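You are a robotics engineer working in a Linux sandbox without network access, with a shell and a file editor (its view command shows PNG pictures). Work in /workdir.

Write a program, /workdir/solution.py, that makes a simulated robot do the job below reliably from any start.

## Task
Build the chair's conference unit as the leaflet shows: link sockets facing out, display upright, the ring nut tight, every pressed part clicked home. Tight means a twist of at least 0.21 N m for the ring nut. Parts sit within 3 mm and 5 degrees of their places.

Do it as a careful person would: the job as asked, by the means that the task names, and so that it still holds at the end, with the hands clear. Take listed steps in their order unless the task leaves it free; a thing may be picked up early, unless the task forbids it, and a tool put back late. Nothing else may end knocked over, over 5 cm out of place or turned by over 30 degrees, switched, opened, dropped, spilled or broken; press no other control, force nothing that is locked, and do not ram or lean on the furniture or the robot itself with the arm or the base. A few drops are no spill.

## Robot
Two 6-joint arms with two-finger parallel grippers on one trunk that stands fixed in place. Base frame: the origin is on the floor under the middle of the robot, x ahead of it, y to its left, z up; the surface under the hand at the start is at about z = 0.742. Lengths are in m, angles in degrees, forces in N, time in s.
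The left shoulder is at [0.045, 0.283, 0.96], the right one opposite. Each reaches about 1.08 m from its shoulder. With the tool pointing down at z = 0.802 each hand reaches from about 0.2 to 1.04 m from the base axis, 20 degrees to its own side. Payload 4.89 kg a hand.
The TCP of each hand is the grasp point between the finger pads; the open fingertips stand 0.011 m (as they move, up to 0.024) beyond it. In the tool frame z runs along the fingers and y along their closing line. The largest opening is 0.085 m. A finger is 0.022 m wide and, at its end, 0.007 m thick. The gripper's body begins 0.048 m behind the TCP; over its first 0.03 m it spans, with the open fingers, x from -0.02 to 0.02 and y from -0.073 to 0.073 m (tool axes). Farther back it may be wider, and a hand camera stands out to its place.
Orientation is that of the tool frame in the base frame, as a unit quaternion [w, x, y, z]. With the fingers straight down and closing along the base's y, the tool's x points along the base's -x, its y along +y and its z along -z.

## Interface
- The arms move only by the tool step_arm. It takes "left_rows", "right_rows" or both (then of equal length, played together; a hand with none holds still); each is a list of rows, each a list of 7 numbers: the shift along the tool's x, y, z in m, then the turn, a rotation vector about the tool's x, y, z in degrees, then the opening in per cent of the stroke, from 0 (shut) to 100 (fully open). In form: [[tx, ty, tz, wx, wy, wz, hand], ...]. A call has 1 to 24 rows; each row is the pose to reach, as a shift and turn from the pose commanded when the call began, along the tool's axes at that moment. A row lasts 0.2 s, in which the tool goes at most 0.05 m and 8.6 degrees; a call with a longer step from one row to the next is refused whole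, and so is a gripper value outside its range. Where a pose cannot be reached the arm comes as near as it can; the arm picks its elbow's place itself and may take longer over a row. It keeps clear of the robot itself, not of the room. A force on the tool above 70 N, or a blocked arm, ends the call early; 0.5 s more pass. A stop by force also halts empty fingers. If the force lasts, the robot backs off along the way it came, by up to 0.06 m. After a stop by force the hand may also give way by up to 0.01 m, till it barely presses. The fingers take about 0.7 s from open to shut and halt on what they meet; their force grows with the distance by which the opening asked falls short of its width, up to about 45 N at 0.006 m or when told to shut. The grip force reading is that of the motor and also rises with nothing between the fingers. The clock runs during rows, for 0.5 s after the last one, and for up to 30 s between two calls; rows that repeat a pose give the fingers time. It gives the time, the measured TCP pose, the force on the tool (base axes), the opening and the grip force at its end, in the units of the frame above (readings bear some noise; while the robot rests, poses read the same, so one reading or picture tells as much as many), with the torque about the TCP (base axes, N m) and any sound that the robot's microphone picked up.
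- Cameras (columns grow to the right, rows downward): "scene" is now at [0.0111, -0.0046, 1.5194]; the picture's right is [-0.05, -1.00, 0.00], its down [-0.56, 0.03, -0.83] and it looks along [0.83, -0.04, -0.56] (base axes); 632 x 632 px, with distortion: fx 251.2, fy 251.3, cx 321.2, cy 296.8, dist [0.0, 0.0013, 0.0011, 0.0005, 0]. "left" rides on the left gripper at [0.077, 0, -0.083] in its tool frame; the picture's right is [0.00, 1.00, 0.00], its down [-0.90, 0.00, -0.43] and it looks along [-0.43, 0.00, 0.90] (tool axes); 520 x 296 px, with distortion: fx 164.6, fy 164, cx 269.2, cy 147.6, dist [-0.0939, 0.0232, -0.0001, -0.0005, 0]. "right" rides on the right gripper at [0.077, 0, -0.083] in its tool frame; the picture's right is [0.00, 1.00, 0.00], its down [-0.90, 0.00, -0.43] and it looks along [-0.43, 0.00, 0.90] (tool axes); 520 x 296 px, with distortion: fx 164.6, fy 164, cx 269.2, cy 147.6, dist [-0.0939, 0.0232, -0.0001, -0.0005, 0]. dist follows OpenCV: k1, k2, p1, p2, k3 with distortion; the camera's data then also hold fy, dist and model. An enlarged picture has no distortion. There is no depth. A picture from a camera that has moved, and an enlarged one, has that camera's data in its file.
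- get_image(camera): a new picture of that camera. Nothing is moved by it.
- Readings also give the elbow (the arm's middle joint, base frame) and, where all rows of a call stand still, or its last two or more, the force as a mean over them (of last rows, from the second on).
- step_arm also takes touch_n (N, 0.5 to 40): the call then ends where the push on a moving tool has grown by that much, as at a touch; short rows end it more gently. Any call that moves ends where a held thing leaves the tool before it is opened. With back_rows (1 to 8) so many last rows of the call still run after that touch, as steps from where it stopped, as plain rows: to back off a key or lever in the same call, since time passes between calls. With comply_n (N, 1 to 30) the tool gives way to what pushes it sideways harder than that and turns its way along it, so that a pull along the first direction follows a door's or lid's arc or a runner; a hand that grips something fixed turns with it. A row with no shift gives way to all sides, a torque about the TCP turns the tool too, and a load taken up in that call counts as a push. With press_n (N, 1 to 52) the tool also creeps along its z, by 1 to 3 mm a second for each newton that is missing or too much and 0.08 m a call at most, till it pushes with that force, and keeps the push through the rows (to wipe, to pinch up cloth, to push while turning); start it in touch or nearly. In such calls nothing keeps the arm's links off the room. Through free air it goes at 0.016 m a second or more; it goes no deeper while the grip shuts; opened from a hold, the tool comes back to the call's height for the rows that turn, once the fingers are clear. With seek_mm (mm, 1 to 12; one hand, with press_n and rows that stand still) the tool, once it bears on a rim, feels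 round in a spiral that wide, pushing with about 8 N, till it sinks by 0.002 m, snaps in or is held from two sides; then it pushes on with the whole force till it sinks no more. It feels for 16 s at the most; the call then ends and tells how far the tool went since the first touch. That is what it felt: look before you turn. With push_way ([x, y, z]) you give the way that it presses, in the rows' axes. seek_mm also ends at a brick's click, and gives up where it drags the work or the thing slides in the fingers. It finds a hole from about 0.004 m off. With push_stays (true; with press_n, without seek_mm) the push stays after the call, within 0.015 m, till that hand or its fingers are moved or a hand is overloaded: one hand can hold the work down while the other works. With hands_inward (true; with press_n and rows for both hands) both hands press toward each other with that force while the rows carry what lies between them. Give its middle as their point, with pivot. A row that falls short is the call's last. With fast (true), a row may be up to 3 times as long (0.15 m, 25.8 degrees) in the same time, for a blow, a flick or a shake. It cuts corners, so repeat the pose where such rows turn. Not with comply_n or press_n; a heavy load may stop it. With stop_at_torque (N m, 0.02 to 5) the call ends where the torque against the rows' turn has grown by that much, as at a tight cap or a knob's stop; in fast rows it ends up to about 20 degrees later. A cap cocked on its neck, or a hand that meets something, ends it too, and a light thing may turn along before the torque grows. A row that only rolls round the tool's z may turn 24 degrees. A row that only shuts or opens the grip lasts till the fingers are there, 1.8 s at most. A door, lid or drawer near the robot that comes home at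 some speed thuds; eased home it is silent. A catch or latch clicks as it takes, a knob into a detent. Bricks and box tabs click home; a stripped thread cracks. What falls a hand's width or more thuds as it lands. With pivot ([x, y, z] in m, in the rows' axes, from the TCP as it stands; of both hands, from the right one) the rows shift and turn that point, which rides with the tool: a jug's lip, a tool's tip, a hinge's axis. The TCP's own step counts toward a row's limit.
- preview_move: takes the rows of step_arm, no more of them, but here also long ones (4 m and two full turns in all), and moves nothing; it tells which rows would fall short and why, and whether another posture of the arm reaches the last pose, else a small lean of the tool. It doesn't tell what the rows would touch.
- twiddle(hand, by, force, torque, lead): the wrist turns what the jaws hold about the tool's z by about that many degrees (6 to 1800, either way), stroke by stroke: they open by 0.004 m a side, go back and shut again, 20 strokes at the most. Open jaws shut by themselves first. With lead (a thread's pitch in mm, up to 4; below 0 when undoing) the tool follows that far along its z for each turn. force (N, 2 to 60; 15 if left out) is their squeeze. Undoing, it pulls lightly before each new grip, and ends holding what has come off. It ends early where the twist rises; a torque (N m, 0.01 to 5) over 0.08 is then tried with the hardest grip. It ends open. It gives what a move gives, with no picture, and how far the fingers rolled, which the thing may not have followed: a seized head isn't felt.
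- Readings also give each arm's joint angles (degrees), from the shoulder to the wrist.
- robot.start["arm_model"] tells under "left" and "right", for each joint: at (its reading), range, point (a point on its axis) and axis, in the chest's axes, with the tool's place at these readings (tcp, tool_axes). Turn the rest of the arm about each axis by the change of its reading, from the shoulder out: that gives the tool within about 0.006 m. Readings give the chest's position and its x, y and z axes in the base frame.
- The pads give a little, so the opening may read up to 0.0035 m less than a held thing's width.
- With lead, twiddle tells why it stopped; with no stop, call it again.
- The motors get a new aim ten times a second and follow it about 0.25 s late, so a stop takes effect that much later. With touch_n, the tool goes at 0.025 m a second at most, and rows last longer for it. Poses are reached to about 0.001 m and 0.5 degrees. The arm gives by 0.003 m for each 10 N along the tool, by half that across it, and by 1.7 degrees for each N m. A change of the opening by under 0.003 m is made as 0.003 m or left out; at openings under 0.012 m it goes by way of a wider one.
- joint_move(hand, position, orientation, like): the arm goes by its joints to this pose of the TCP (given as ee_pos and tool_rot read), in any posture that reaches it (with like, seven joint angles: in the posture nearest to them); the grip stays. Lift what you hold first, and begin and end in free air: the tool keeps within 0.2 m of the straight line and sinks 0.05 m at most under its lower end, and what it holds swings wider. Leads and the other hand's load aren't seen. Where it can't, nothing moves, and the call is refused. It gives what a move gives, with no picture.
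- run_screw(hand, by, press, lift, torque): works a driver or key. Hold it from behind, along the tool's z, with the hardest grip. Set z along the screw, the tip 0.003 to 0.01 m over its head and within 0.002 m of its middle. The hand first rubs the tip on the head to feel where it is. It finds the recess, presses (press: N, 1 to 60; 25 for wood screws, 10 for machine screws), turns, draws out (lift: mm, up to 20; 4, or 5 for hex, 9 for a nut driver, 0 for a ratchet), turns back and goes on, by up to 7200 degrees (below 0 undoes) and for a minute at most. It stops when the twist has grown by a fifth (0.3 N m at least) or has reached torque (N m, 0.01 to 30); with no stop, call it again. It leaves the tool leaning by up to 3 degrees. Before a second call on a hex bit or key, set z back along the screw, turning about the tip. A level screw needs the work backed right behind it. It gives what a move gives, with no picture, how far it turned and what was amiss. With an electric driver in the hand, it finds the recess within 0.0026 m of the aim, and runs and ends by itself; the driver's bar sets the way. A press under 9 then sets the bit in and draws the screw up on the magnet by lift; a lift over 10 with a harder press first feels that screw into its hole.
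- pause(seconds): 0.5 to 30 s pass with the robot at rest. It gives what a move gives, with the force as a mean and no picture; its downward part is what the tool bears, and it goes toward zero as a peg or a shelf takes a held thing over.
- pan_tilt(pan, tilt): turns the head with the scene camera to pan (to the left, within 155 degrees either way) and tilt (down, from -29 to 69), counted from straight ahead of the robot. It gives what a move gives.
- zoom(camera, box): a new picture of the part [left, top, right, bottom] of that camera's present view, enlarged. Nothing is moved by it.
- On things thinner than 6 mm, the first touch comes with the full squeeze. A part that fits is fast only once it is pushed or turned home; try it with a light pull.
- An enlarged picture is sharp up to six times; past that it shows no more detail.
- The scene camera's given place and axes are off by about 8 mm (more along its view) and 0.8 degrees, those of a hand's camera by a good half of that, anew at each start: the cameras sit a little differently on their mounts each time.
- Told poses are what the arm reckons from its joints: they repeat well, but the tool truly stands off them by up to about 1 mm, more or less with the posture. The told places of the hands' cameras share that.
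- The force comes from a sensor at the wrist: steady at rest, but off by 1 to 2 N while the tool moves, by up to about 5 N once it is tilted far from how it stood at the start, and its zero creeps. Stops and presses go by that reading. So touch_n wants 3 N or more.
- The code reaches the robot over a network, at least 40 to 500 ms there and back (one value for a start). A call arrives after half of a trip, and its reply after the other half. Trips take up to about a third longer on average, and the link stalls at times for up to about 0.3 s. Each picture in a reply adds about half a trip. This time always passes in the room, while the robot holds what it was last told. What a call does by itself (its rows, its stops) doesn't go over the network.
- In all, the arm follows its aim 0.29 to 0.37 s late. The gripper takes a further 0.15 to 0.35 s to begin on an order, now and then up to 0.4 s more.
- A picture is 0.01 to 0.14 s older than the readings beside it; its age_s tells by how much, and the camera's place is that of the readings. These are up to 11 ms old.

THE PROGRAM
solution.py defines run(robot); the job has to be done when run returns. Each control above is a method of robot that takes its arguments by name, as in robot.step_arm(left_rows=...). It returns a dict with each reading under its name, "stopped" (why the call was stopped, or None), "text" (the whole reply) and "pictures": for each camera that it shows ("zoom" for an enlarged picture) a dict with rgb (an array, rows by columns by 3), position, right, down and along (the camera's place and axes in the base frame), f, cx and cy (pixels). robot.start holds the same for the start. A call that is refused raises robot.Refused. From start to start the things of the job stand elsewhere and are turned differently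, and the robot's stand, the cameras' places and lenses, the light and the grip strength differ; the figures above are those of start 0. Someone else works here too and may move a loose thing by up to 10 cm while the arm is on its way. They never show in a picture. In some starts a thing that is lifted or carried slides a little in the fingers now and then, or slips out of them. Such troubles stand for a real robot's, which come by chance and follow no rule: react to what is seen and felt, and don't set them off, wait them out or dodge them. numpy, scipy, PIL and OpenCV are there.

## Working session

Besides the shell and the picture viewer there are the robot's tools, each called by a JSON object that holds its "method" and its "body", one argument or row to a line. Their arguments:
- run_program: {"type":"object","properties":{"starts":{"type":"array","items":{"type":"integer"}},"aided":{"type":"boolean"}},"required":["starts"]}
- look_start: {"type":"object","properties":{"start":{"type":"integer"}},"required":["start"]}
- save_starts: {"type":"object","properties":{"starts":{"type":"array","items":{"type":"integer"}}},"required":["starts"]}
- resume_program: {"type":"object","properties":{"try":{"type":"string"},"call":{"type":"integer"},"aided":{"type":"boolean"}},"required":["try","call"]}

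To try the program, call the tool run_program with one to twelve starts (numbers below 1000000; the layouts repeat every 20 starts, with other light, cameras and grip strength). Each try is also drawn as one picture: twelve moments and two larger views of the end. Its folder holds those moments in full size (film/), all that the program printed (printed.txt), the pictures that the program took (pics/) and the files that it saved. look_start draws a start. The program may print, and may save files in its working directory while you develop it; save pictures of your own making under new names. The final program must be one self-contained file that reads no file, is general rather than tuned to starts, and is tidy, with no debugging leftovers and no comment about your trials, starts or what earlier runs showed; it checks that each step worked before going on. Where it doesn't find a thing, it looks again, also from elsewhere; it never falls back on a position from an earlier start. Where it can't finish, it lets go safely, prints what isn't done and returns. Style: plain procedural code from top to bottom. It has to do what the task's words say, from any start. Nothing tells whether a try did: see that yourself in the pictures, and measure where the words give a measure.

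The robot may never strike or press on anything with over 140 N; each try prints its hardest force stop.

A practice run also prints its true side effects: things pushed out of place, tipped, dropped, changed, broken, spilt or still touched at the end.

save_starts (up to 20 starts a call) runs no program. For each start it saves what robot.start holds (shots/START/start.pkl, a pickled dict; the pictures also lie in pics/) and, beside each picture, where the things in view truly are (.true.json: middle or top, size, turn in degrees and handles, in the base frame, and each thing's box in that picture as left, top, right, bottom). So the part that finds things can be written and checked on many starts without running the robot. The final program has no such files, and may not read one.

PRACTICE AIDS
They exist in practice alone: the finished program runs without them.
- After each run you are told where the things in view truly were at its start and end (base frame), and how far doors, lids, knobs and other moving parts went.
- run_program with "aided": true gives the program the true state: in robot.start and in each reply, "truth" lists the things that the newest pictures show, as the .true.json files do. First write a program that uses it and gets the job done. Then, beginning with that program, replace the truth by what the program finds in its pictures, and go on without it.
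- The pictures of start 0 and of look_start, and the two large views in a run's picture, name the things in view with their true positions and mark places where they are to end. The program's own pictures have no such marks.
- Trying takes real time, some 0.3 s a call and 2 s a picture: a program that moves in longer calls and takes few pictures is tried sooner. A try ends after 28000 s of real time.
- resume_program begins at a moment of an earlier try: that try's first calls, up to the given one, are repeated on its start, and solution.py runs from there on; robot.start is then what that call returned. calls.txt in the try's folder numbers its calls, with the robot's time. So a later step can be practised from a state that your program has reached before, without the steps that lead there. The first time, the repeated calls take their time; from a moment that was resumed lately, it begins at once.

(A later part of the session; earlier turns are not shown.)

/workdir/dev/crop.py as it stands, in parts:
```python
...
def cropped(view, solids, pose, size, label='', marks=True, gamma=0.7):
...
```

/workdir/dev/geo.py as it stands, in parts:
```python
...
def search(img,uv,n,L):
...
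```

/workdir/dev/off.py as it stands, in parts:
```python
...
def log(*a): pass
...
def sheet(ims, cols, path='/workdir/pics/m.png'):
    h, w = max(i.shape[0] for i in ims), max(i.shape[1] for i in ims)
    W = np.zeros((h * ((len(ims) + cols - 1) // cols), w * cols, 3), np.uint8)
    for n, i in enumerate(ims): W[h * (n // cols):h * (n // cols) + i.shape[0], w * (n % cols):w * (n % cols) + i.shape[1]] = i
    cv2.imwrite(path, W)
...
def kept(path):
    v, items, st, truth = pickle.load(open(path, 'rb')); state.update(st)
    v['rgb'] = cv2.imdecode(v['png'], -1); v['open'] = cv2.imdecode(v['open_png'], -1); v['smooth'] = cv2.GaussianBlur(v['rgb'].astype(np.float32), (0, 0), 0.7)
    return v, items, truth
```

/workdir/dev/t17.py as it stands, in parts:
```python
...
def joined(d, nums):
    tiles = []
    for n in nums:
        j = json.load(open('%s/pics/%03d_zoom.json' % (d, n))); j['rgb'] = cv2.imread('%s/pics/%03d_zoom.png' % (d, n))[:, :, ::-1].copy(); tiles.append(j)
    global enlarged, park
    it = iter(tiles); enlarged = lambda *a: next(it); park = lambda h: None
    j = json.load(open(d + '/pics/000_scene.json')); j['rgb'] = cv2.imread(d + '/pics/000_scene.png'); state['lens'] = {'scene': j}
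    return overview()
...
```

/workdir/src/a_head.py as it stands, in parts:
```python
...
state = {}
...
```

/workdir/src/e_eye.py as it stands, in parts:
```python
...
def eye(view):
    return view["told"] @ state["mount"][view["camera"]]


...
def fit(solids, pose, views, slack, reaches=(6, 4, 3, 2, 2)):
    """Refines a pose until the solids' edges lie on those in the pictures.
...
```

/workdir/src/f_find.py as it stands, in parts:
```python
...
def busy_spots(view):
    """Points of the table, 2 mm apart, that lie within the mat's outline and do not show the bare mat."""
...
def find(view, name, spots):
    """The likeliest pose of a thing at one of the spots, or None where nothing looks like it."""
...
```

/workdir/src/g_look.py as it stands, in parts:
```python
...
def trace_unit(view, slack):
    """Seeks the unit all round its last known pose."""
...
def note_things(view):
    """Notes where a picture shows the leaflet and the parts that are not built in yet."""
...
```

{"method": "run_program", "body": {
  "starts": [80,82,63,67,68,70,73,74,76,77,78,79],
  "aided": true
}}

```text
start 80: the program did not end by itself; ended at 170 s after 89 calls; force stops 0; side effects: chair weight is still touched; chair weight does not stay where it was left; picture: runs/019_start80/film.png
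truly, at the start (base frame, m): unit shell middle [0.84, 0.028, 0.768], turned -115.0 degrees; steel ballast middle [0.975, -0.168, 0.753], turned -73.0 degrees; main board middle [0.691, 0.267, 0.751], turned -108.0 degrees; link socket block middle [0.887, -0.222, 0.752], turned -95.0 degrees; link socket block middle [0.85, -0.329, 0.752], turned -107.0 degrees; loudspeaker driver middle [1.014, -0.321, 0.757], turned -77.0 degrees; top cover middle [0.93, 0.293, 0.753], turned -97.0 degrees; display module middle [0.807, 0.339, 0.749], turned -60.0 degrees; ring nut middle [0.908, -0.165, 0.747], turned -98.0 degrees; speaker grille middle [0.812, -0.223, 0.749], turned -92.0 degrees; green vote key middle [0.666, -0.139, 0.748], turned -123.0 degrees; yellow vote key middle [0.707, -0.211, 0.748], turned -105.0 degrees; orange vote key middle [0.853, -0.159, 0.748], turned -126.0 degrees; blue priority key middle [0.759, -0.286, 0.748], turned -59.0 degrees; red talk key middle [0.677, -0.347, 0.748], turned -142.0 degrees; volume knob middle [0.81, -0.16, 0.75], turned -130.0 degrees
truly, at the end (base frame, m): unit shell middle [0.84, 0.028, 0.768], turned -115.0 degrees; steel ballast middle [0.842, 0.083, 0.764], turned -116.0 degrees; main board middle [0.691, 0.267, 0.751], turned -108.0 degrees; link socket block middle [0.887, -0.222, 0.752], turned -95.0 degrees; link socket block middle [0.85, -0.329, 0.752], turned -107.0 degrees; loudspeaker driver middle [0.894, 0.066, 0.763], turned -42.0 degrees; top cover middle [0.93, 0.293, 0.753], turned -97.0 degrees; display module middle [0.807, 0.339, 0.749], turned -60.0 degrees; ring nut middle [0.908, -0.165, 0.747], turned -98.0 degrees; speaker grille middle [0.812, -0.223, 0.749], turned -92.0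 degrees; green vote key middle [0.666, -0.139, 0.748], turned -123.0 degrees; yellow vote key middle [0.707, -0.211, 0.748], turned -105.0 degrees; orange vote key middle [0.853, -0.159, 0.748], turned -126.0 degrees; blue priority key middle [0.759, -0.286, 0.748], turned -59.0 degrees; red talk key middle [0.677, -0.347, 0.748], turned -142.0 degrees; volume knob middle [0.81, -0.16, 0.75], turned -130.0 degrees

start 82: the program ran to its end; ended at 764 s after 466 calls; force stops 0; side effects: none; picture: runs/019_start82/film.png
truly, at the start (base frame, m): unit shell middle [0.833, 0.138, 0.768], turned -101.0 degrees; steel ballast middle [0.925, -0.029, 0.753], turned -57.0 degrees; main board middle [0.698, 0.334, 0.751], turned -91.0 degrees; link socket block middle [0.828, -0.107, 0.752], turned -109.0 degrees; link socket block middle [0.9, -0.2, 0.752], turned -98.0 degrees; loudspeaker driver middle [1.01, -0.265, 0.757], turned -128.0 degrees; top cover middle [0.883, 0.419, 0.753], turned -85.0 degrees; display module middle [0.693, 0.472, 0.749], turned -115.0 degrees; ring nut middle [0.831, -0.01, 0.747], turned -86.0 degrees; speaker grille middle [0.714, -0.104, 0.749], turned -108.0 degrees; green vote key middle [0.724, -0.019, 0.748], turned -125.0 degrees; yellow vote key middle [0.648, -0.125, 0.748], turned -93.0 degrees; orange vote key middle [0.789, -0.039, 0.748], turned -111.0 degrees; blue priority key middle [0.798, -0.223, 0.748], turned -99.0 degrees; red talk key middle [0.696, -0.178, 0.748], turned -78.0 degrees; volume knob middle [0.887, -0.095, 0.75], turned -86.0 degrees
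truly, at the end (base frame, m): unit shell middle [0.833, 0.138, 0.768], turned -101.0 degrees; main board middle [0.825, 0.099, 0.764], turned -101.0 degrees; link socket block middle [0.893, 0.094, 0.758], turned -101.0 degrees; link socket block middle [0.901, 0.131, 0.758], turned -102.0 degrees; loudspeaker driver middle [0.876, 0.189, 0.763], turned -94.0 degrees; top cover middle [0.849, 0.135, 0.782], turned -101.0 degrees; display module middle [0.846, 0.095, 0.774], turned -101.0 degrees; ring nut middle [0.878, 0.054, 0.789], turned -137.0 degrees; speaker grille middle [0.876, 0.189, 0.787], turned -89.0 degrees; green vote key middle [0.825, 0.221, 0.79], turned -45.0 degrees; yellow vote key middle [0.819, 0.194, 0.79], turned -14.0 degrees; orange vote key middle [0.814, 0.166, 0.79], turned -92.0 degrees; blue priority key middle [0.806, 0.129, 0.79], turned -102.0 degrees; red talk key middle [0.797, 0.08, 0.79], turned -101.0 degrees; volume knob middle [0.896, 0.134, 0.792], turned -68.0 degrees; short gooseneck middle [0.878, 0.054, 0.914], turned 169.0 degrees
The conference unit is built.
t=764 calls=466 cpu=46

start 63: the program ran to its end; ended at 608 s after 358 calls; force stops 0; side effects: none; picture: runs/019_start63/film.png
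truly, at the start (base frame, m): unit shell middle [0.85, 0.061, 0.768], turned -99.0 degrees; steel ballast middle [0.982, -0.169, 0.753], turned -55.0 degrees; main board middle [0.775, 0.244, 0.751], turned -100.0 degrees; link socket block middle [0.941, -0.247, 0.752], turned -110.0 degrees; link socket block middle [0.963, -0.326, 0.752], turned -127.0 degrees; loudspeaker driver middle [1.036, -0.268, 0.757], turned -80.0 degrees; top cover middle [1.02, 0.292, 0.753], turned -83.0 degrees; display module middle [0.756, 0.361, 0.749], turned -85.0 degrees; ring nut middle [0.871, -0.149, 0.747], turned -66.0 degrees; speaker grille middle [0.869, -0.223, 0.749], turned -101.0 degrees; green vote key middle [0.7, -0.179, 0.748], turned -72.0 degrees; yellow vote key middle [0.812, -0.182, 0.748], turned -104.0 degrees; orange vote key middle [0.9, -0.075, 0.748], turned -73.0 degrees; blue priority key middle [0.733, -0.221, 0.748], turned -79.0 degrees; red talk key middle [0.638, -0.314, 0.748], turned -65.0 degrees; volume knob middle [0.877, -0.313, 0.75], turned -87.0 degrees
truly, at the end (base frame, m): unit shell middle [0.915, 0.062, 0.768], turned -99.0 degrees; steel ballast middle [0.901, 0.116, 0.759], turned -99.0 degrees; main board middle [0.909, 0.023, 0.764], turned -99.0 degrees; link socket block middle [0.983, 0.058, 0.758], turned -99.0 degrees; link socket block middle [0.977, 0.02, 0.758], turned -99.0 degrees; loudspeaker driver middle [0.956, 0.114, 0.763], turned -43.0 degrees; top cover middle [1.02, 0.292, 0.753], turned -83.0 degrees; display module middle [0.904, 0.025, 0.769], turned -98.0 degrees; ring nut middle [0.871, -0.149, 0.747], turned -66.0 degrees; speaker grille middle [0.869, -0.223, 0.749], turned -101.0 degrees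; green vote key middle [0.7, -0.179, 0.748], turned -72.0 degrees; yellow vote key middle [0.812, -0.182, 0.748], turned -104.0 degrees; orange vote key middle [0.9, -0.075, 0.748], turned -73.0 degrees; blue priority key middle [0.733, -0.221, 0.748], turned -79.0 degrees; red talk key middle [0.638, -0.314, 0.748], turned -65.0 degrees; volume knob middle [0.877, -0.313, 0.75], turned -87.0 degrees
Trouble: the views of the shell do not agree
Trouble: the display did not click home
Trouble: the display did not click home
Trouble: the display did not click home
Trouble: the display did not click home
Trouble: the display did not click home
Trouble: the display did not click home
Stopped, because the display did not click home. Not done: display, cover, grille, nut, knob, red key, blue key, orange key, yellow key, green key, gooseneck, foam.
t=608 calls=358 cpu=87

start 67: the program ran to its end; ended at 1496 s after 736 calls; force stops 0; side effects: none; picture: runs/019_start67/film.png
truly, at the start (base frame, m): unit shell middle [0.825, 0.383, 0.768], turned -82.0 degrees; steel ballast middle [0.931, 0.219, 0.753], turned -44.0 degrees; main board middle [0.627, 0.536, 0.751], turned -49.0 degrees; link socket block middle [0.988, 0.168, 0.752], turned -68.0 degrees; link socket block middle [0.897, 0.112, 0.752], turned -110.0 degrees; loudspeaker driver middle [0.957, -0.007, 0.757], turned -78.0 degrees; top cover middle [0.777, 0.629, 0.753], turned -73.0 degrees; display module middle [0.529, 0.654, 0.749], turned -99.0 degrees; ring nut middle [0.858, 0.205, 0.747], turned -63.0 degrees; speaker grille middle [0.827, 0.131, 0.749], turned -74.0 degrees; green vote key middle [0.8, 0.197, 0.748], turned -46.0 degrees; yellow vote key middle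 [0.739, 0.099, 0.748], turned -65.0 degrees; orange vote key middle [0.727, 0.18, 0.748], turned -88.0 degrees; blue priority key middle [0.803, -0.007, 0.748], turned -79.0 degrees; red talk key middle [0.763, -0.016, 0.748], turned -74.0 degrees; volume knob middle [0.833, 0.038, 0.75], turned -54.0 degrees
truly, at the end (base frame, m): unit shell middle [0.824, 0.383, 0.768], turned -83.0 degrees; steel ballast middle [0.797, 0.43, 0.759], turned -82.0 degrees; main board middle [0.829, 0.343, 0.764], turned -83.0 degrees; link socket block middle [0.896, 0.36, 0.758], turned -83.0 degrees; top cover middle [0.84, 0.385, 0.782], turned -82.0 degrees; display module middle [0.85, 0.346, 0.774], turned -83.0 degrees; ring nut middle [0.894, 0.318, 0.789], turned -28.0 degrees; speaker grille middle [0.849, 0.445, 0.787], turned -51.0 degrees; green vote key middle [0.789, 0.459, 0.79], turned -1.0 degrees; yellow vote key middle [0.793, 0.432, 0.791], turned 7.0 degrees; orange vote key middle [0.797, 0.404, 0.79], turned -65.0 degrees; blue priority key middle [0.802, 0.366, 0.79], turned -83.0 degrees; red talk key middle [0.808, 0.316, 0.79], turned -83.0 degrees; volume knob middle [0.885, 0.399, 0.792], turned -30.0 degrees; short gooseneck middle [0.894, 0.318, 0.914], turned -172.0 degrees; foam windshield middle [0.894, 0.318, 1.037], turned -52.0 degrees
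missing ['ballast']
Trouble: the left arm was stopped: stopped in row 4 (left hand): the force on the tool changed by as much as 
SLIP nut [883.6 299.3 849.7]
Trouble: the left arm was stopped: stopped in row 4 (left hand): the held thing left the tool; the commanded 
Trouble: the nut was not found
Trouble: the knob is not where it was seen
Trouble: the knob was not found
Trouble: the knob was not found
SLIP None [956.  101.6 779.7]
The conference unit is built.
t=1496 calls=736 cpu=202

start 68: the program did not end by itself; ended at 157 s after 92 calls; force stops 0; side effects: none; picture: runs/019_start68/film.png
truly, at the start (base frame, m): unit shell middle [0.873, 0.092, 0.768], turned -71.0 degrees; steel ballast middle [0.946, -0.082, 0.753], turned -78.0 degrees; main board middle [0.727, 0.31, 0.751], turned -117.0 degrees; link socket block middle [0.935, -0.159, 0.752], turned -65.0 degrees; link socket block middle [0.872, -0.247, 0.752], turned -107.0 degrees; loudspeaker driver middle [0.951, -0.313, 0.757], turned -98.0 degrees; top cover middle [0.925, 0.333, 0.753], turned -94.0 degrees; display module middle [0.818, 0.478, 0.749], turned -109.0 degrees; ring nut middle [0.856, -0.069, 0.747], turned -65.0 degrees; speaker grille middle [0.838, -0.14, 0.749], turned -103.0 degrees; green vote key middle [0.77, -0.116, 0.748], turned -100.0 degrees; yellow vote key middle [0.726, -0.071, 0.748], turned -79.0 degrees; orange vote key middle [0.78, -0.058, 0.748], turned -78.0 degrees; blue priority key middle [0.811, -0.231, 0.748], turned -47.0 degrees; red talk key middle [0.672, -0.276, 0.748], turned -92.0 degrees; volume knob middle [0.888, -0.204, 0.75], turned -94.0 degrees
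truly, at the end (base frame, m): unit shell middle [0.873, 0.092, 0.768], turned -71.0 degrees; steel ballast middle [0.899, -0.058, 0.753], turned -72.0 degrees; main board middle [0.727, 0.31, 0.751], turned -117.0 degrees; link socket block middle [0.935, -0.159, 0.752], turned -65.0 degrees; link socket block middle [0.872, -0.247, 0.752], turned -107.0 degrees; loudspeaker driver middle [0.885, 0.157, 0.763], turned -64.0 degrees; top cover middle [0.925, 0.333, 0.753], turned -94.0 degrees; display module middle [0.818, 0.478, 0.749], turned -109.0 degrees; ring nut middle [0.856, -0.069, 0.747], turned -65.0 degrees; speaker grille middle [0.838, -0.14, 0.749], turned -103.0 degrees; green vote key middle [0.77, -0.116, 0.748], turned -100.0 degrees; yellow vote key middle [0.726, -0.071, 0.748], turned -79.0 degrees; orange vote key middle [0.78, -0.058, 0.748], turned -78.0 degrees; blue priority key middle [0.811, -0.231, 0.748], turned -47.0 degrees; red talk key middle [0.672, -0.276, 0.748], turned -92.0 degrees; volume knob middle [0.888, -0.204, 0.75], turned -94.0 degrees
Trouble: the ballast is not rightly in the fingers

start 70: the program did not end by itself; ended at 100 s after 52 calls; force stops 0; side effects: none; picture: runs/019_start70/film.png
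truly, at the start (base frame, m): unit shell middle [0.845, -0.029, 0.768], turned -106.0 degrees; steel ballast middle [0.954, -0.119, 0.753], turned -104.0 degrees; main board middle [0.828, 0.191, 0.751], turned -114.0 degrees; link socket block middle [0.866, -0.305, 0.752], turned -96.0 degrees; link socket block middle [0.962, -0.295, 0.752], turned -104.0 degrees; loudspeaker driver middle [0.943, -0.478, 0.757], turned -126.0 degrees; top cover middle [1.014, 0.186, 0.753], turned -106.0 degrees; display module middle [0.92, 0.311, 0.749], turned -109.0 degrees; ring nut middle [0.87, -0.203, 0.747], turned -139.0 degrees; speaker grille middle [0.806, -0.306, 0.749], turned -98.0 degrees; green vote key middle [0.729, -0.214, 0.748], turned -106.0 degrees; yellow vote key middle [0.825, -0.248, 0.748], turned -105.0 degrees; orange vote key middle [0.864, -0.251, 0.748], turned -68.0 degrees; blue priority key middle [0.646, -0.333, 0.748], turned -77.0 degrees; red talk key middle [0.672, -0.273, 0.748], turned -95.0 degrees; volume knob middle [0.791, -0.367, 0.75], turned -139.0 degrees
truly, at the end (base frame, m): unit shell middle [0.845, -0.029, 0.768], turned -106.0 degrees; steel ballast middle [0.954, -0.119, 0.753], turned -104.0 degrees; main board middle [0.828, 0.191, 0.751], turned -114.0 degrees; link socket block middle [0.866, -0.305, 0.752], turned -96.0 degrees; link socket block middle [0.962, -0.295, 0.752], turned -104.0 degrees; loudspeaker driver middle [0.943, -0.478, 0.757], turned -126.0 degrees; top cover middle [1.014, 0.186, 0.753], turned -106.0 degrees; display module middle [0.92, 0.311, 0.749], turned -109.0 degrees; ring nut middle [0.87, -0.203, 0.747], turned -139.0 degrees; speaker grille middle [0.806, -0.306, 0.749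], turned -98.0 degrees; green vote key middle [0.729, -0.214, 0.748], turned -106.0 degrees; yellow vote key middle [0.825, -0.248, 0.748], turned -105.0 degrees; orange vote key middle [0.864, -0.251, 0.748], turned -68.0 degrees; blue priority key middle [0.646, -0.333, 0.748], turned -77.0 degrees; red talk key middle [0.672, -0.273, 0.748], turned -95.0 degrees; volume knob middle [0.791, -0.367, 0.75], turned -139.0 degrees

start 73: the program ran to its end; ended at 962 s after 486 calls; force stops 0; side effects: none; picture: runs/019_start73/film.png
truly, at the start (base frame, m): unit shell middle [0.877, 0.046, 0.768], turned -93.0 degrees; steel ballast middle [0.93, -0.147, 0.753], turned -70.0 degrees; main board middle [0.789, 0.246, 0.751], turned -109.0 degrees; link socket block middle [1.011, -0.172, 0.752], turned -102.0 degrees; link socket block middle [0.982, -0.245, 0.752], turned -76.0 degrees; loudspeaker driver middle [0.969, -0.373, 0.757], turned -83.0 degrees; top cover middle [0.966, 0.295, 0.753], turned -112.0 degrees; display module middle [0.775, 0.388, 0.749], turned -115.0 degrees; ring nut middle [0.836, -0.164, 0.747], turned -99.0 degrees; speaker grille middle [0.84, -0.244, 0.749], turned -105.0 degrees; green vote key middle [0.835, -0.12, 0.748], turned -64.0 degrees; yellow vote key middle [0.638, -0.138, 0.748], turned -87.0 degrees; orange vote key middle [0.776, -0.084, 0.748], turned -70.0 degrees; blue priority key middle [0.676, -0.196, 0.748], turned -70.0 degrees; red talk key middle [0.651, -0.305, 0.748], turned -70.0 degrees; volume knob middle [0.871, -0.329, 0.75], turned -90.0 degrees
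truly, at the end (base frame, m): unit shell middle [0.876, 0.046, 0.768], turned -93.0 degrees; main board middle [0.874, 0.006, 0.764], turned -93.0 degrees; loudspeaker driver middle [0.912, 0.101, 0.763], turned -57.0 degrees; top cover middle [0.893, 0.045, 0.782], turned -93.0 degrees; display module middle [0.895, 0.004, 0.774], turned -93.0 degrees; ring nut middle [0.932, -0.032, 0.789], turned -99.0 degrees; speaker grille middle [0.912, 0.102, 0.787], turned -93.0 degrees; green vote key middle [0.856, 0.128, 0.79], turned -37.0 degrees; yellow vote key middle [0.855, 0.1, 0.79], turned -60.0 degrees; orange vote key middle [0.853, 0.072, 0.791], turned -58.0 degrees; blue priority key middle [0.851, 0.034, 0.791], turned -93.0 degrees; red talk key middle [0.848, -0.016, 0.791], turned -93.0 degrees; volume knob middle [0.939, 0.051, 0.792], turned -63.0 degrees; short gooseneck middle [0.932, -0.032, 0.914], turned -168.0 degrees; foam windshield middle [0.932, -0.032, 1.037], turned -65.0 degrees
The conference unit is built.
t=962 calls=486 cpu=37

start 74: the program ran to its end; ended at 1227 s after 619 calls; force stops 0; side effects: none; picture: runs/019_start74/film.png
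truly, at the start (base frame, m): unit shell middle [0.874, -0.027, 0.768], turned -104.0 degrees; steel ballast middle [0.924, -0.276, 0.753], turned -68.0 degrees; main board middle [0.755, 0.105, 0.751], turned -110.0 degrees; link socket block middle [0.93, -0.35, 0.752], turned -97.0 degrees; link socket block middle [0.833, -0.435, 0.752], turned -108.0 degrees; loudspeaker driver middle [0.973, -0.451, 0.757], turned -77.0 degrees; top cover middle [1.015, 0.212, 0.753], turned -93.0 degrees; display module middle [0.814, 0.268, 0.749], turned -119.0 degrees; ring nut middle [0.832, -0.238, 0.747], turned -141.0 degrees; speaker grille middle [0.832, -0.318, 0.749], turned -117.0 degrees; green vote key middle [0.882, -0.184, 0.748], turned -94.0 degrees; yellow vote key middle [0.71, -0.302, 0.748], turned -79.0 degrees; orange vote key middle [0.788, -0.19, 0.748], turned -82.0 degrees; blue priority key middle [0.633, -0.276, 0.748], turned -106.0 degrees; red talk key middle [0.719, -0.474, 0.748], turned -101.0 degrees; volume knob middle [0.759, -0.367, 0.75], turned -112.0 degrees
truly, at the end (base frame, m): unit shell middle [0.874, -0.027, 0.768], turned -104.0 degrees; steel ballast middle [0.865, 0.028, 0.759], turned -104.0 degrees; main board middle [0.864, -0.065, 0.764], turned -104.0 degrees; link socket block middle [0.941, -0.038, 0.758], turned -106.0 degrees; link socket block middle [0.931, -0.075, 0.758], turned -104.0 degrees; loudspeaker driver middle [0.919, 0.021, 0.763], turned -31.0 degrees; top cover middle [0.89, -0.031, 0.782], turned -104.0 degrees; display module middle [0.884, -0.07, 0.774], turned -104.0 degrees; ring nut middle [0.914, -0.113, 0.789], turned -133.0 degrees; speaker grille middle [0.919, 0.021, 0.787],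 turned -87.0 degrees; yellow vote key middle [0.863, 0.029, 0.791], turned -33.0 degrees; orange vote key middle [0.856, 0.002, 0.791], turned -66.0 degrees; blue priority key middle [0.847, -0.035, 0.791], turned -104.0 degrees; red talk key middle [0.834, -0.083, 0.79], turned -104.0 degrees; volume knob middle [0.936, -0.035, 0.792], turned -96.0 degrees; short gooseneck middle [0.914, -0.113, 0.914], turned -164.0 degrees
Trouble: the knob is not where it was seen
Trouble: the knob was not found
Trouble: the knob was not found
SLIP None [ 899.8 -452.1  779.8]
SLIP foam [ 899.6 -451.9  810.5]
Trouble: the right arm was stopped: stopped in row 3 (right hand): the held thing left the tool; the commande
The conference unit is built.
t=1226 calls=619 cpu=119

start 76: the program did not end by itself; ended at 139 s after 61 calls; force stops 0; side effects: chair speaker is still touched; picture: runs/019_start76/film.png
truly, at the start (base frame, m): unit shell middle [0.877, -0.016, 0.768], turned -134.0 degrees; steel ballast middle [0.938, -0.233, 0.753], turned -97.0 degrees; main board middle [0.81, 0.207, 0.751], turned -104.0 degrees; link socket block middle [1.015, -0.256, 0.752], turned -110.0 degrees; link socket block middle [0.881, -0.284, 0.752], turned -116.0 degrees; loudspeaker driver middle [0.958, -0.4, 0.757], turned -119.0 degrees; top cover middle [0.988, 0.236, 0.753], turned -96.0 degrees; display module middle [0.804, 0.339, 0.749], turned -88.0 degrees; ring nut middle [0.839, -0.201, 0.747], turned -106.0 degrees; speaker grille middle [0.813, -0.276, 0.749], turned -126.0 degrees; green vote key middle [0.757, -0.228, 0.748], turned -128.0 degrees; yellow vote key middle [0.799, -0.333, 0.748], turned -100.0 degrees; orange vote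 key middle [0.759, -0.163, 0.748], turned -111.0 degrees; blue priority key middle [0.699, -0.248, 0.748], turned -126.0 degrees; red talk key middle [0.744, -0.426, 0.748], turned -112.0 degrees; volume knob middle [0.763, -0.369, 0.75], turned -106.0 degrees
truly, at the end (base frame, m): unit shell middle [0.877, -0.016, 0.768], turned -134.0 degrees; steel ballast middle [0.938, -0.233, 0.753], turned -97.0 degrees; main board middle [0.81, 0.207, 0.751], turned -104.0 degrees; link socket block middle [1.015, -0.256, 0.752], turned -110.0 degrees; link socket block middle [0.881, -0.284, 0.752], turned -116.0 degrees; loudspeaker driver middle [0.94, 0.004, 0.828], turned -88.0 degrees; top cover middle [0.988, 0.236, 0.753], turned -96.0 degrees; display module middle [0.804, 0.339, 0.749], turned -88.0 degrees; ring nut middle [0.839, -0.201, 0.747], turned -106.0 degrees; speaker grille middle [0.813, -0.276, 0.749], turned -126.0 degrees; green vote key middle [0.757, -0.228, 0.748], turned -128.0 degrees; yellow vote key middle [0.799, -0.333, 0.748], turned -100.0 degrees; orange vote key middle [0.759, -0.163, 0.748], turned -111.0 degrees; blue priority key middle [0.699, -0.248, 0.748], turned -126.0 degrees; red talk key middle [0.744, -0.426, 0.748], turned -112.0 degrees; volume knob middle [0.763, -0.369, 0.75], turned -106.0 degrees

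start 77: the program ran to its end; ended at 898 s after 485 calls; force stops 0; side effects: none; picture: runs/019_start77/film.png
truly, at the start (base frame, m): unit shell middle [0.747, 0.385, 0.768], turned -79.0 degrees; steel ballast middle [0.898, 0.201, 0.753], turned -88.0 degrees; main board middle [0.64, 0.544, 0.751], turned -80.0 degrees; link socket block middle [1.007, 0.152, 0.752], turned -62.0 degrees; link socket block middle [0.93, 0.126, 0.752], turned -111.0 degrees; loudspeaker driver middle [0.974, -0.002, 0.757], turned -83.0 degrees; top cover middle [0.746, 0.672, 0.753], turned -70.0 degrees; display module middle [0.514, 0.651, 0.749], turned -80.0 degrees; ring nut middle [0.76, 0.245, 0.747], turned -51.0 degrees; speaker grille middle [0.831, 0.181, 0.749], turned -54.0 degrees; green vote key middle [0.658, 0.243, 0.748], turned -74.0 degrees; yellow vote key middle [0.699, 0.12, 0.748], turned -61.0 degrees; orange vote key middle [0.708, 0.196, 0.748], turned -80.0 degrees; blue priority key middle [0.816, 0.106, 0.748], turned -67.0 degrees; red talk key middle [0.723, -0.053, 0.748], turned -71.0 degrees; volume knob middle [0.887, 0.031, 0.75], turned -75.0 degrees
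truly, at the end (base frame, m): unit shell middle [0.747, 0.385, 0.768], turned -79.0 degrees; steel ballast middle [0.716, 0.431, 0.759], turned -79.0 degrees; main board middle [0.755, 0.346, 0.764], turned -79.0 degrees; link socket block middle [0.813, 0.404, 0.758], turned -80.0 degrees; top cover middle [0.763, 0.388, 0.782], turned -79.0 degrees; display module middle [0.776, 0.35, 0.774], turned -78.0 degrees; ring nut middle [0.821, 0.324, 0.789], turned -4.0 degrees; speaker grille middle [0.768, 0.448, 0.787], turned -26.0 degrees; green vote key middle [0.708, 0.459, 0.79], turned -2.0 degrees; yellow vote key middle [0.713, 0.431, 0.79], turned 25.0 degrees; orange vote key middle [0.719, 0.404, 0.791], turned -53.0 degrees; blue priority key middle [0.726, 0.367, 0.791], turned -78.0 degrees; red talk key middle [0.736, 0.318, 0.79], turned -79.0 degrees; volume knob middle [0.807, 0.405, 0.792], turned -49.0 degrees; short gooseneck middle [0.821, 0.324, 0.914], turned 176.0 degrees; foam windshield middle [0.821, 0.324, 1.037], turned -70.0 degrees
Trouble: the knob is not where it was seen
SLIP None [941.3  81.5 780.6]
The conference unit is built.
t=898 calls=485 cpu=60

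start 78: the program ran to its end; ended at 972 s after 536 calls; force stops 0; side effects: none; picture: runs/019_start78/film.png
truly, at the start (base frame, m): unit shell middle [0.855, 0.229, 0.768], turned -80.0 degrees; steel ballast middle [0.931, 0.064, 0.753], turned -68.0 degrees; main board middle [0.647, 0.422, 0.751], turned -78.0 degrees; link socket block middle [0.975, 0.0, 0.752], turned -31.0 degrees; link socket block middle [0.918, -0.031, 0.752], turned -81.0 degrees; loudspeaker driver middle [0.936, -0.12, 0.757], turned -76.0 degrees; top cover middle [0.834, 0.484, 0.753], turned -93.0 degrees; display module middle [0.667, 0.558, 0.749], turned -91.0 degrees; ring nut middle [0.836, 0.083, 0.747], turned -87.0 degrees; speaker grille middle [0.849, -0.005, 0.749], turned -103.0 degrees; green vote key middle [0.672, 0.077, 0.748], turned -51.0 degrees; yellow vote key middle [0.677, -0.022, 0.748], turned -100.0 degrees; orange vote key middle [0.711, 0.084, 0.748], turned -58.0 degrees; blue priority key middle [0.667, -0.064, 0.748], turned -53.0 degrees; red talk key middle [0.736, -0.196, 0.748], turned -56.0 degrees; volume knob middle [0.835, -0.105, 0.75], turned -61.0 degrees
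truly, at the end (base frame, m): unit shell middle [0.855, 0.229, 0.768], turned -80.0 degrees; steel ballast middle [0.825, 0.275, 0.759], turned -80.0 degrees; main board middle [0.862, 0.189, 0.764], turned -80.0 degrees; link socket block middle [0.92, 0.247, 0.758], turned -80.0 degrees; link socket block middle [0.927, 0.209, 0.758], turned -80.0 degrees; loudspeaker driver middle [0.877, 0.291, 0.763], turned -21.0 degrees; top cover middle [0.871, 0.232, 0.782], turned -80.0 degrees; display module middle [0.883, 0.193, 0.774], turned -80.0 degrees; ring nut middle [0.928, 0.167, 0.789], turned -143.0 degrees; speaker grille middle [0.877, 0.292, 0.787], turned -77.0 degrees; green vote key middle [0.817, 0.303, 0.791], turned -85.0 degrees; yellow vote key middle [0.822, 0.276, 0.791], turned -120.0 degrees; orange vote key middle [0.827, 0.248, 0.79], turned -48.0 degrees; blue priority key middle [0.833, 0.211, 0.79], turned -80.0 degrees; red talk key middle [0.842, 0.161, 0.79], turned -80.0 degrees; volume knob middle [0.915, 0.248, 0.792], turned -36.0 degrees
Trouble: the socket 1 is not rightly in the fingers
The conference unit is built.
t=972 calls=536 cpu=84

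start 79: the program ran to its end; ended at 973 s after 473 calls; force stops 0; side effects: none; picture: runs/019_start79/film.png
truly, at the start (base frame, m): unit shell middle [0.886, 0.012, 0.768], turned -88.0 degrees; steel ballast middle [0.907, -0.172, 0.753], turned -97.0 degrees; main board middle [0.742, 0.237, 0.751], turned -96.0 degrees; link socket block middle [0.909, -0.277, 0.752], turned -63.0 degrees; link socket block middle [0.973, -0.305, 0.752], turned -79.0 degrees; loudspeaker driver middle [0.959, -0.431, 0.757], turned -132.0 degrees; top cover middle [0.961, 0.245, 0.753], turned -107.0 degrees; display module middle [0.818, 0.378, 0.749], turned -125.0 degrees; ring nut middle [0.843, -0.14, 0.747], turned -100.0 degrees; speaker grille middle [0.824, -0.263, 0.749], turned -111.0 degrees; green vote key middle [0.723, -0.164, 0.748], turned -70.0 degrees; yellow vote key middle [0.763, -0.223, 0.748], turned -87.0 degrees; orange vote key middle [0.844, -0.197, 0.748], turned -123.0 degrees; blue priority key middle [0.699, -0.216, 0.748], turned -103.0 degrees; red talk key middle [0.685, -0.302, 0.748], turned -95.0 degrees; volume knob middle [0.799, -0.327, 0.75], turned -122.0 degrees
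truly, at the end (base frame, m): unit shell middle [0.885, 0.012, 0.768], turned -88.0 degrees; main board middle [0.886, -0.028, 0.764], turned -87.0 degrees; link socket block middle [0.953, 0.02, 0.758], turned -90.0 degrees; loudspeaker driver middle [0.915, 0.071, 0.763], turned -86.0 degrees; top cover middle [0.901, 0.013, 0.782], turned -88.0 degrees; display module middle [0.907, -0.027, 0.774], turned -87.0 degrees; ring nut middle [0.948, -0.06, 0.789], turned -108.0 degrees; speaker grille middle [0.915, 0.071, 0.787], turned -79.0 degrees; green vote key middle [0.857, 0.091, 0.79], turned -38.0 degrees; yellow vote key middle [0.858, 0.063, 0.79], turned -40.0 degrees; orange vote key middle [0.859, 0.035, 0.791], turned -106.0 degrees; blue priority key middle [0.861, -0.003, 0.791], turned -88.0 degrees; red talk key middle [0.863, -0.053, 0.791], turned -88.0 degrees; volume knob middle [0.947, 0.023, 0.792], turned -90.0 degrees; short gooseneck middle [0.948, -0.06, 0.914], turned -163.0 degrees; foam windshield middle [0.948, -0.06, 1.037], turned -121.0 degrees
The conference unit is built.
t=973 calls=473 cpu=42
```

```bash
cd /workdir; for s in 80 68 70 76; do echo "== $s"; tail -c 300 runs/019_start$s/printed.txt; tail -2 runs/019_start$s/log.txt | cut -c1-150; tail -2 runs/019_start$s/calls.txt | cut -c1-150; ls -l --time-style=full-iso runs/019_start$s/log.txt runs/019_start$s/film.png | cut -c30-; done; dmesg 2>/dev/null | grep -i "oom\|killed" | tail -8 | cut -c1-220; free -m; ps aux --sort=-rss | head -4 | cut -c1-160
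```

```text
== 80
  87  167.1   push [ 0.38 -0.32  5.9 ] [-0.6 -0.9  2.1] [-0.4   0.41 -1.4 ]
  88  168.4   push [ 0.28 -0.42  5.7 ] [-2.3 -4.2  8.2] [-0.42  0.6  -5.2 ]
88 168.4 s step_arm
89 169.7 s step_arm
335 1970-01-01 00:00:00.000000000 +0000 runs/019_start80/film.png
977 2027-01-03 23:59:24.931665190 +0000 runs/019_start80/log.txt
== 68
Trouble: the ballast is not rightly in the fingers
  83  153.8 off aim [ 2.85 -0.26  1.    0.03  0.11  0.27]
  92  155.3 trace scene [-0.05  0.28  0.    0.    0.   -0.21] 0.85
91 156.5 s zoom
92 156.6 s zoom
818 1970-01-01 00:00:00.000000000 +0000 runs/019_start68/film.png
510 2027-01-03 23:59:56.830327052 +0000 runs/019_start68/log.txt
== 70
  52   99.9 cal [ 0.09 -0.62  0.37  0.45  0.47  0.12] 0.87 1210
  52   99.9 CAL right [-1.88  5.23 -1.03  0.45  0.04 -0.12] [860.96 -33.39 741.91] -105.96
51 99.9 s step_arm
52 100.0 s zoom
435 1970-01-01 00:00:00.000000000 +0000 runs/019_start70/film.png
027 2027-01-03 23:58:42.678324342 +0000 runs/019_start70/log.txt
== 76
  55  124.0 seen [-1.87  0.84  0.    0.    0.   -0.  ] 0.87 T[0.4 0.1 0.2] top -0.3 yaw 0
  58  132.2 shut 44.50 45.30 [ 0.19  0.02  0.06 -0.22  0.04  0.05]
60 137.9 s step_arm
61 138.3 s zoom
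436 1970-01-01 00:00:00.000000000 +0000 runs/019_start76/film.png
345 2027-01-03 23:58:44.978324426 +0000 runs/019_start76/log.txt
               total        used        free      shared  buff/cache   available
Mem:            3984         373        3199          13         639        3611
Swap:              0           0           0
USER       PID %CPU %MEM    VSZ   RSS TTY      STAT START   TIME COMMAND
root         1  0.5  0.3  66260 14364 ?        S<Ll Jan03   1:15 /process_api --firecracker-init --addr 0.0.0.0:2024 --max-ws-buffer-size 32768 --block-local-co
agent     3333  0.0  0.1   7112  4208 ?        R    00:23   0:00 ps aux --sort=-rss
```

```bash
cd /workdir && export OMP_NUM_THREADS=1 OPENBLAS_NUM_THREADS=1 && cat > dev/t21.py <<'E'
exec(open('/workdir/dev/t17.py').read().split("if __name__")[0])
import resource, time
def log_things(v): pass
def mem(t): print(t, resource.getrusage(0).ru_maxrss // 1024, 'MB', '%.1f s' % time.process_time())
state.update(table=742., mount={c: np.eye(4) for c in ('left', 'right', 'scene')}, where={}, built=[]); mem('start')
v = joined('runs/018_start82', range(35, 43)); mem('view')
state['where']['shell'] = find(v, 'shell', busy_spots(v)); mem('find')
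p = trace_unit(v, [20, 20, 20, 0, 0, 3]); mem('trace'); note_things(v); mem('things')
v = joined('runs/018_start82', range(35, 43)); p = trace_unit(v, [20, 20, 20, 0, 0, 3]); note_things(v); mem('again'); print(len(state['where']))
E
python3 dev/t21.py; grep -A42 "TAKE display" runs/019_start63/log.txt | grep -v "TRUTH\|THINGS" | cut -c1-170 | head -44
```

```text
start 96 MB 0.5 s
view 171 MB 0.7 s
find 538 MB 12.6 s
trace 538 MB 15.8 s
things 538 MB 21.1 s
again 798 MB 30.8 s
18
 219  369.0 TAKE display left 4 20 20 2.67
 221  373.5 seen [ 0.54 -0.1  -0.   -0.    0.    0.17] 0.84 T[-0.3  0.9 -1.7] top -1.8 yaw 0
 224  380.6 shut 76.00 43.70 [ 0.12 -0.11 -0.11 -0.17  0.05 -0.  ]
 227  385.9 in hand [ 0.29  0.39 -0.16  0.26  0.15  0.18] 0.59 T[ 0.2  0.8 -5.9] top -3.0 yaw 0
 227  385.9   other 0 [ 2.8   5.76 -5.43 -2.63  0.84  1.39] 0.73
 227  385.9   other -8 [-8.58 -8.65 -2.14  7.2  -0.19 -0.17] 0.41
 227  385.9   other 8 [-0.73 -2.45 -0.59 -6.24 -0.23 -0.54] 0.78
 227  385.9 held [ 2.8   5.76 -5.43 -2.63  0.84  1.39]
 228  385.9 unit [ 0.21  0.23  0.17 -0.01  0.01  0.17] 0.80
 230  390.3   push [0.41 0.56 9.68] [-0.7 -1.1  0.8] [-0.41 -0.56 -0.18]
 231  391.4   push [0.51 0.56 5.58] [ 0.  -0.3  0.7] [-0.63 -0.73 -0.08]
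 232  392.6   push [ 0.61 -0.14  3.68] [-0.8  0.3  3.6] [-0.88 -0.2  -2.18]
 233  393.8   push [ 0.41 -0.14  3.58] [0.  0.2 9.3] [-0.88 -0.12 -5.84]
 234  395.0   push [ 0.41 -0.14  3.58] [-0.1  0.5 10.8] [-0.88 -0.07 -7.32]
 234  395.0 peck 0 3.58 
 234  395.0   push [ 0.41 -0.14  3.58] [-0.1  0.5 10.8] [-0.88 -0.07 -7.32]
 235  396.2   push [ 0.21 -0.24  3.18] [-1.8  0.6 15.8] [ -0.71   0.15 -10.92]
 236  397.4   push [-0.39 -0.14  1.88] [-3.7 -0.3 19.2] [ -0.56   0.2  -13.62]
 237  398.6   push [-0.89 -0.14  1.08] [-5.8  2.9 24.8] [ -0.98   0.13 -16.82]
 238  399.7   push [-1.59 -0.04 -1.52] [-1.4 -0.8 27.5] [ -1.73   0.75 -18.22]
 239  400.9   push [-1.79  0.06 -2.62] [-1.3 -0.3 29.9] [ -1.88   0.45 -20.12]
 244  408.5 unit [ 0.11  0.07 -0.14  0.    0.03  0.01] 0.74
 245  410.7   push [0.14 0.22 8.12] [0. 0. 0.] [-0.1  -0.15 -0.08]
 246  411.9   push [-0.06  0.22  4.12] [ 0.9  0.3 -0.4] [ 0.06 -0.22 -0.08]
 247  413.1   push [-0.06  0.42  0.12] [ 0.7  0.5 -0.2] [ 0.07 -0.49 -0.08]
 248  414.2   push [-0.26  0.22 -4.18] [ 0.4  0.5 -1. ] [ 0.29 -0.41  0.22]
 249  416.6 TROUBLE the display did not click home
 261  425.5 trace scene [-0.89 -0.07 -0.    0.    0.   -0.28] 0.76
 264  443.6 unit [ 0.74  0.15  0.36 -0.01  0.02  0.26] 0.68
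 265  445.8   push [-0.06 -0.58  8.3 ] [0. 0. 0.] [ 0.04  0.41 -0.21]
 266  446.9   push [-0.26  0.52  4.6 ] [ 0.4  0.5 -0.2] [ 0.26 -0.52 -0.51]
 267  448.1   push [-0.16 -0.48  0.6 ] [ 0.8  0.7 -0.3] [ 0.24  0.33 -0.51]
 268  449.3   push [-0.26 -0.28 -3.7 ] [ 0.2  1.4 -0.1] [ 0.39  0.28 -0.21]
 269  451.7 TROUBLE the display did not click home
 281  460.6 trace scene [-0.74 -0.12 -0.    0.    0.   -0.25] 0.76
 284  478.9 unit [ 0.57 -0.03  0.29 -0.    0.01  0.29] 0.69
 285  481.0   push [0.73 0.44 7.98] [0. 0. 0.] [-0.51 -0.31  0.01]
 286  482.2   push [0.63 0.44 3.98] [ 0.8 -0.1 -0.8] [-0.61 -0.44  0.01]
 287  483.4   push [ 0.93  0.64 -0.02] [ 0.1  0.6 -0.6] [-1.1  -0.77  0.01]
```

```bash
cd /workdir && export OMP_NUM_THREADS=1 OPENBLAS_NUM_THREADS=1 && cat > dev/stats.py <<'E'
import sys, re, glob, collections, numpy as np
D = collections.defaultdict(lambda: collections.defaultdict(list))
for f in sys.argv[1:]:
    name = None
    for l in open(f + '/log.txt'):
        m = re.search(r'TAKE (.*) (left|right) ', l)
        if m: name = m.group(1).rstrip(' 12')
        m = re.search(r'^ *\d+ +[\d.]+ (seen|in hand|unit|SEATED [a-z 12]*|head) \[.*?\] ([\d.]+)', l)
        if m and name: D[name][m.group(1)[:6]].append(float(m.group(2)))
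for n, d in D.items(): print('%-11s' % n, ' | '.join('%s %s med %.2f' % (k, ' '.join('%.2f' % x for x in sorted(v)[:3]), np.median(v)) for k, v in d.items()))
E
python3 dev/stats.py runs/019*; cat > dev/t22.py <<'E'
exec(open('/workdir/dev/crop.py').read().split("if __name__")[0])
ims = []
for path in sys.argv[3:]:
    view, items, truth = kept(path); solids, pose = items[0]
    if state['load'] and 'hand' in path:
        pose, s = fit(solids, view['tool'] @ state['load']['held'], [view], [2, 2, 2, 1.5, 1.5, 1], (10, 6, 4, 3, 2, 2))
    ims.append(cropped(view, solids, pose, int(sys.argv[2]), path.split('start')[-1]))
sheet(ims, int(sys.argv[1]))
E
python3 dev/t22.py 3 520 runs/019_start{63,73,77}/v_*handdisplay* $(ls runs/019_start{67,74,77}/v_*takeknob* | sed -n '1p;3p;5p')
```

```text
driver      seen 0.83 0.84 0.85 med 0.87 | in han 0.78 0.81 0.82 med 0.84 | unit 0.78 0.79 0.79 med 0.85 | SEATED 0.84 0.85 0.87 med 0.90
ballast     seen 0.77 0.81 0.81 med 0.83 | in han 0.73 0.76 0.78 med 0.82 | unit 0.77 0.77 0.78 med 0.83 | SEATED 0.55 0.59 0.65 med 0.66
socket      seen 0.69 0.74 0.75 med 0.85 | in han 0.77 0.82 0.83 med 0.88 | unit 0.77 0.78 0.78 med 0.82 | SEATED 0.80 0.85 0.85 med 0.87
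board       seen 0.89 0.90 0.92 med 0.92 | in han 0.86 0.86 0.88 med 0.88 | unit 0.66 0.70 0.72 med 0.76 | SEATED 0.88 0.89 0.89 med 0.90
display     seen 0.78 0.78 0.80 med 0.85 | in han 0.59 0.67 0.71 med 0.79 | unit 0.68 0.68 0.69 med 0.74
cover       seen 0.84 0.85 0.86 med 0.88 | in han 0.88 0.88 0.89 med 0.90 | unit 0.52 0.57 0.72 med 0.81 | SEATED 0.89 0.89 0.90 med 0.91
grille      seen 0.87 0.88 0.91 med 0.92 | in han 0.76 0.79 0.79 med 0.85 | unit 0.81 0.86 0.86 med 0.88
nut         seen 0.67 0.74 0.75 med 0.78 | in han 0.66 0.68 0.73 med 0.74 | unit 0.79 0.81 0.81 med 0.87 | SEATED 0.73 0.75 0.77 med 0.80
knob        seen 0.55 0.57 0.58 med 0.63 | in han 0.67 0.73 0.73 med 0.76 | unit 0.79 0.83 0.87 med 0.88
red key     seen 0.75 0.80 0.80 med 0.83 | in han 0.85 0.85 0.86 med 0.90 | unit 0.82 0.83 0.84 med 0.84
blue key    seen 0.80 0.84 0.84 med 0.87 | in han 0.82 0.87 0.89 med 0.92 | unit 0.82 0.82 0.84 med 0.85
orange key  seen 0.82 0.84 0.86 med 0.87 | in han 0.73 0.76 0.76 med 0.80 | unit 0.77 0.80 0.84 med 0.86
yellow key  seen 0.81 0.82 0.84 med 0.84 | in han 0.76 0.79 0.81 med 0.82 | unit 0.79 0.79 0.80 med 0.84
green key   seen 0.81 0.82 0.84 med 0.87 | in han 0.76 0.79 0.85 med 0.85 | unit 0.75 0.77 0.82 med 0.82
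gooseneck   seen 0.85 0.87 0.90 med 0.90 | in han 0.82 0.84 0.84 med 0.84 | unit 0.80 0.83 0.84 med 0.86
foam        seen 0.96 0.97 0.97 med 0.98 | in han 0.70 0.76 0.79 med 0.85 | unit 0.79 0.79 0.82 med 0.86 | head 0.66 0.66 0.66 med 0.66
```

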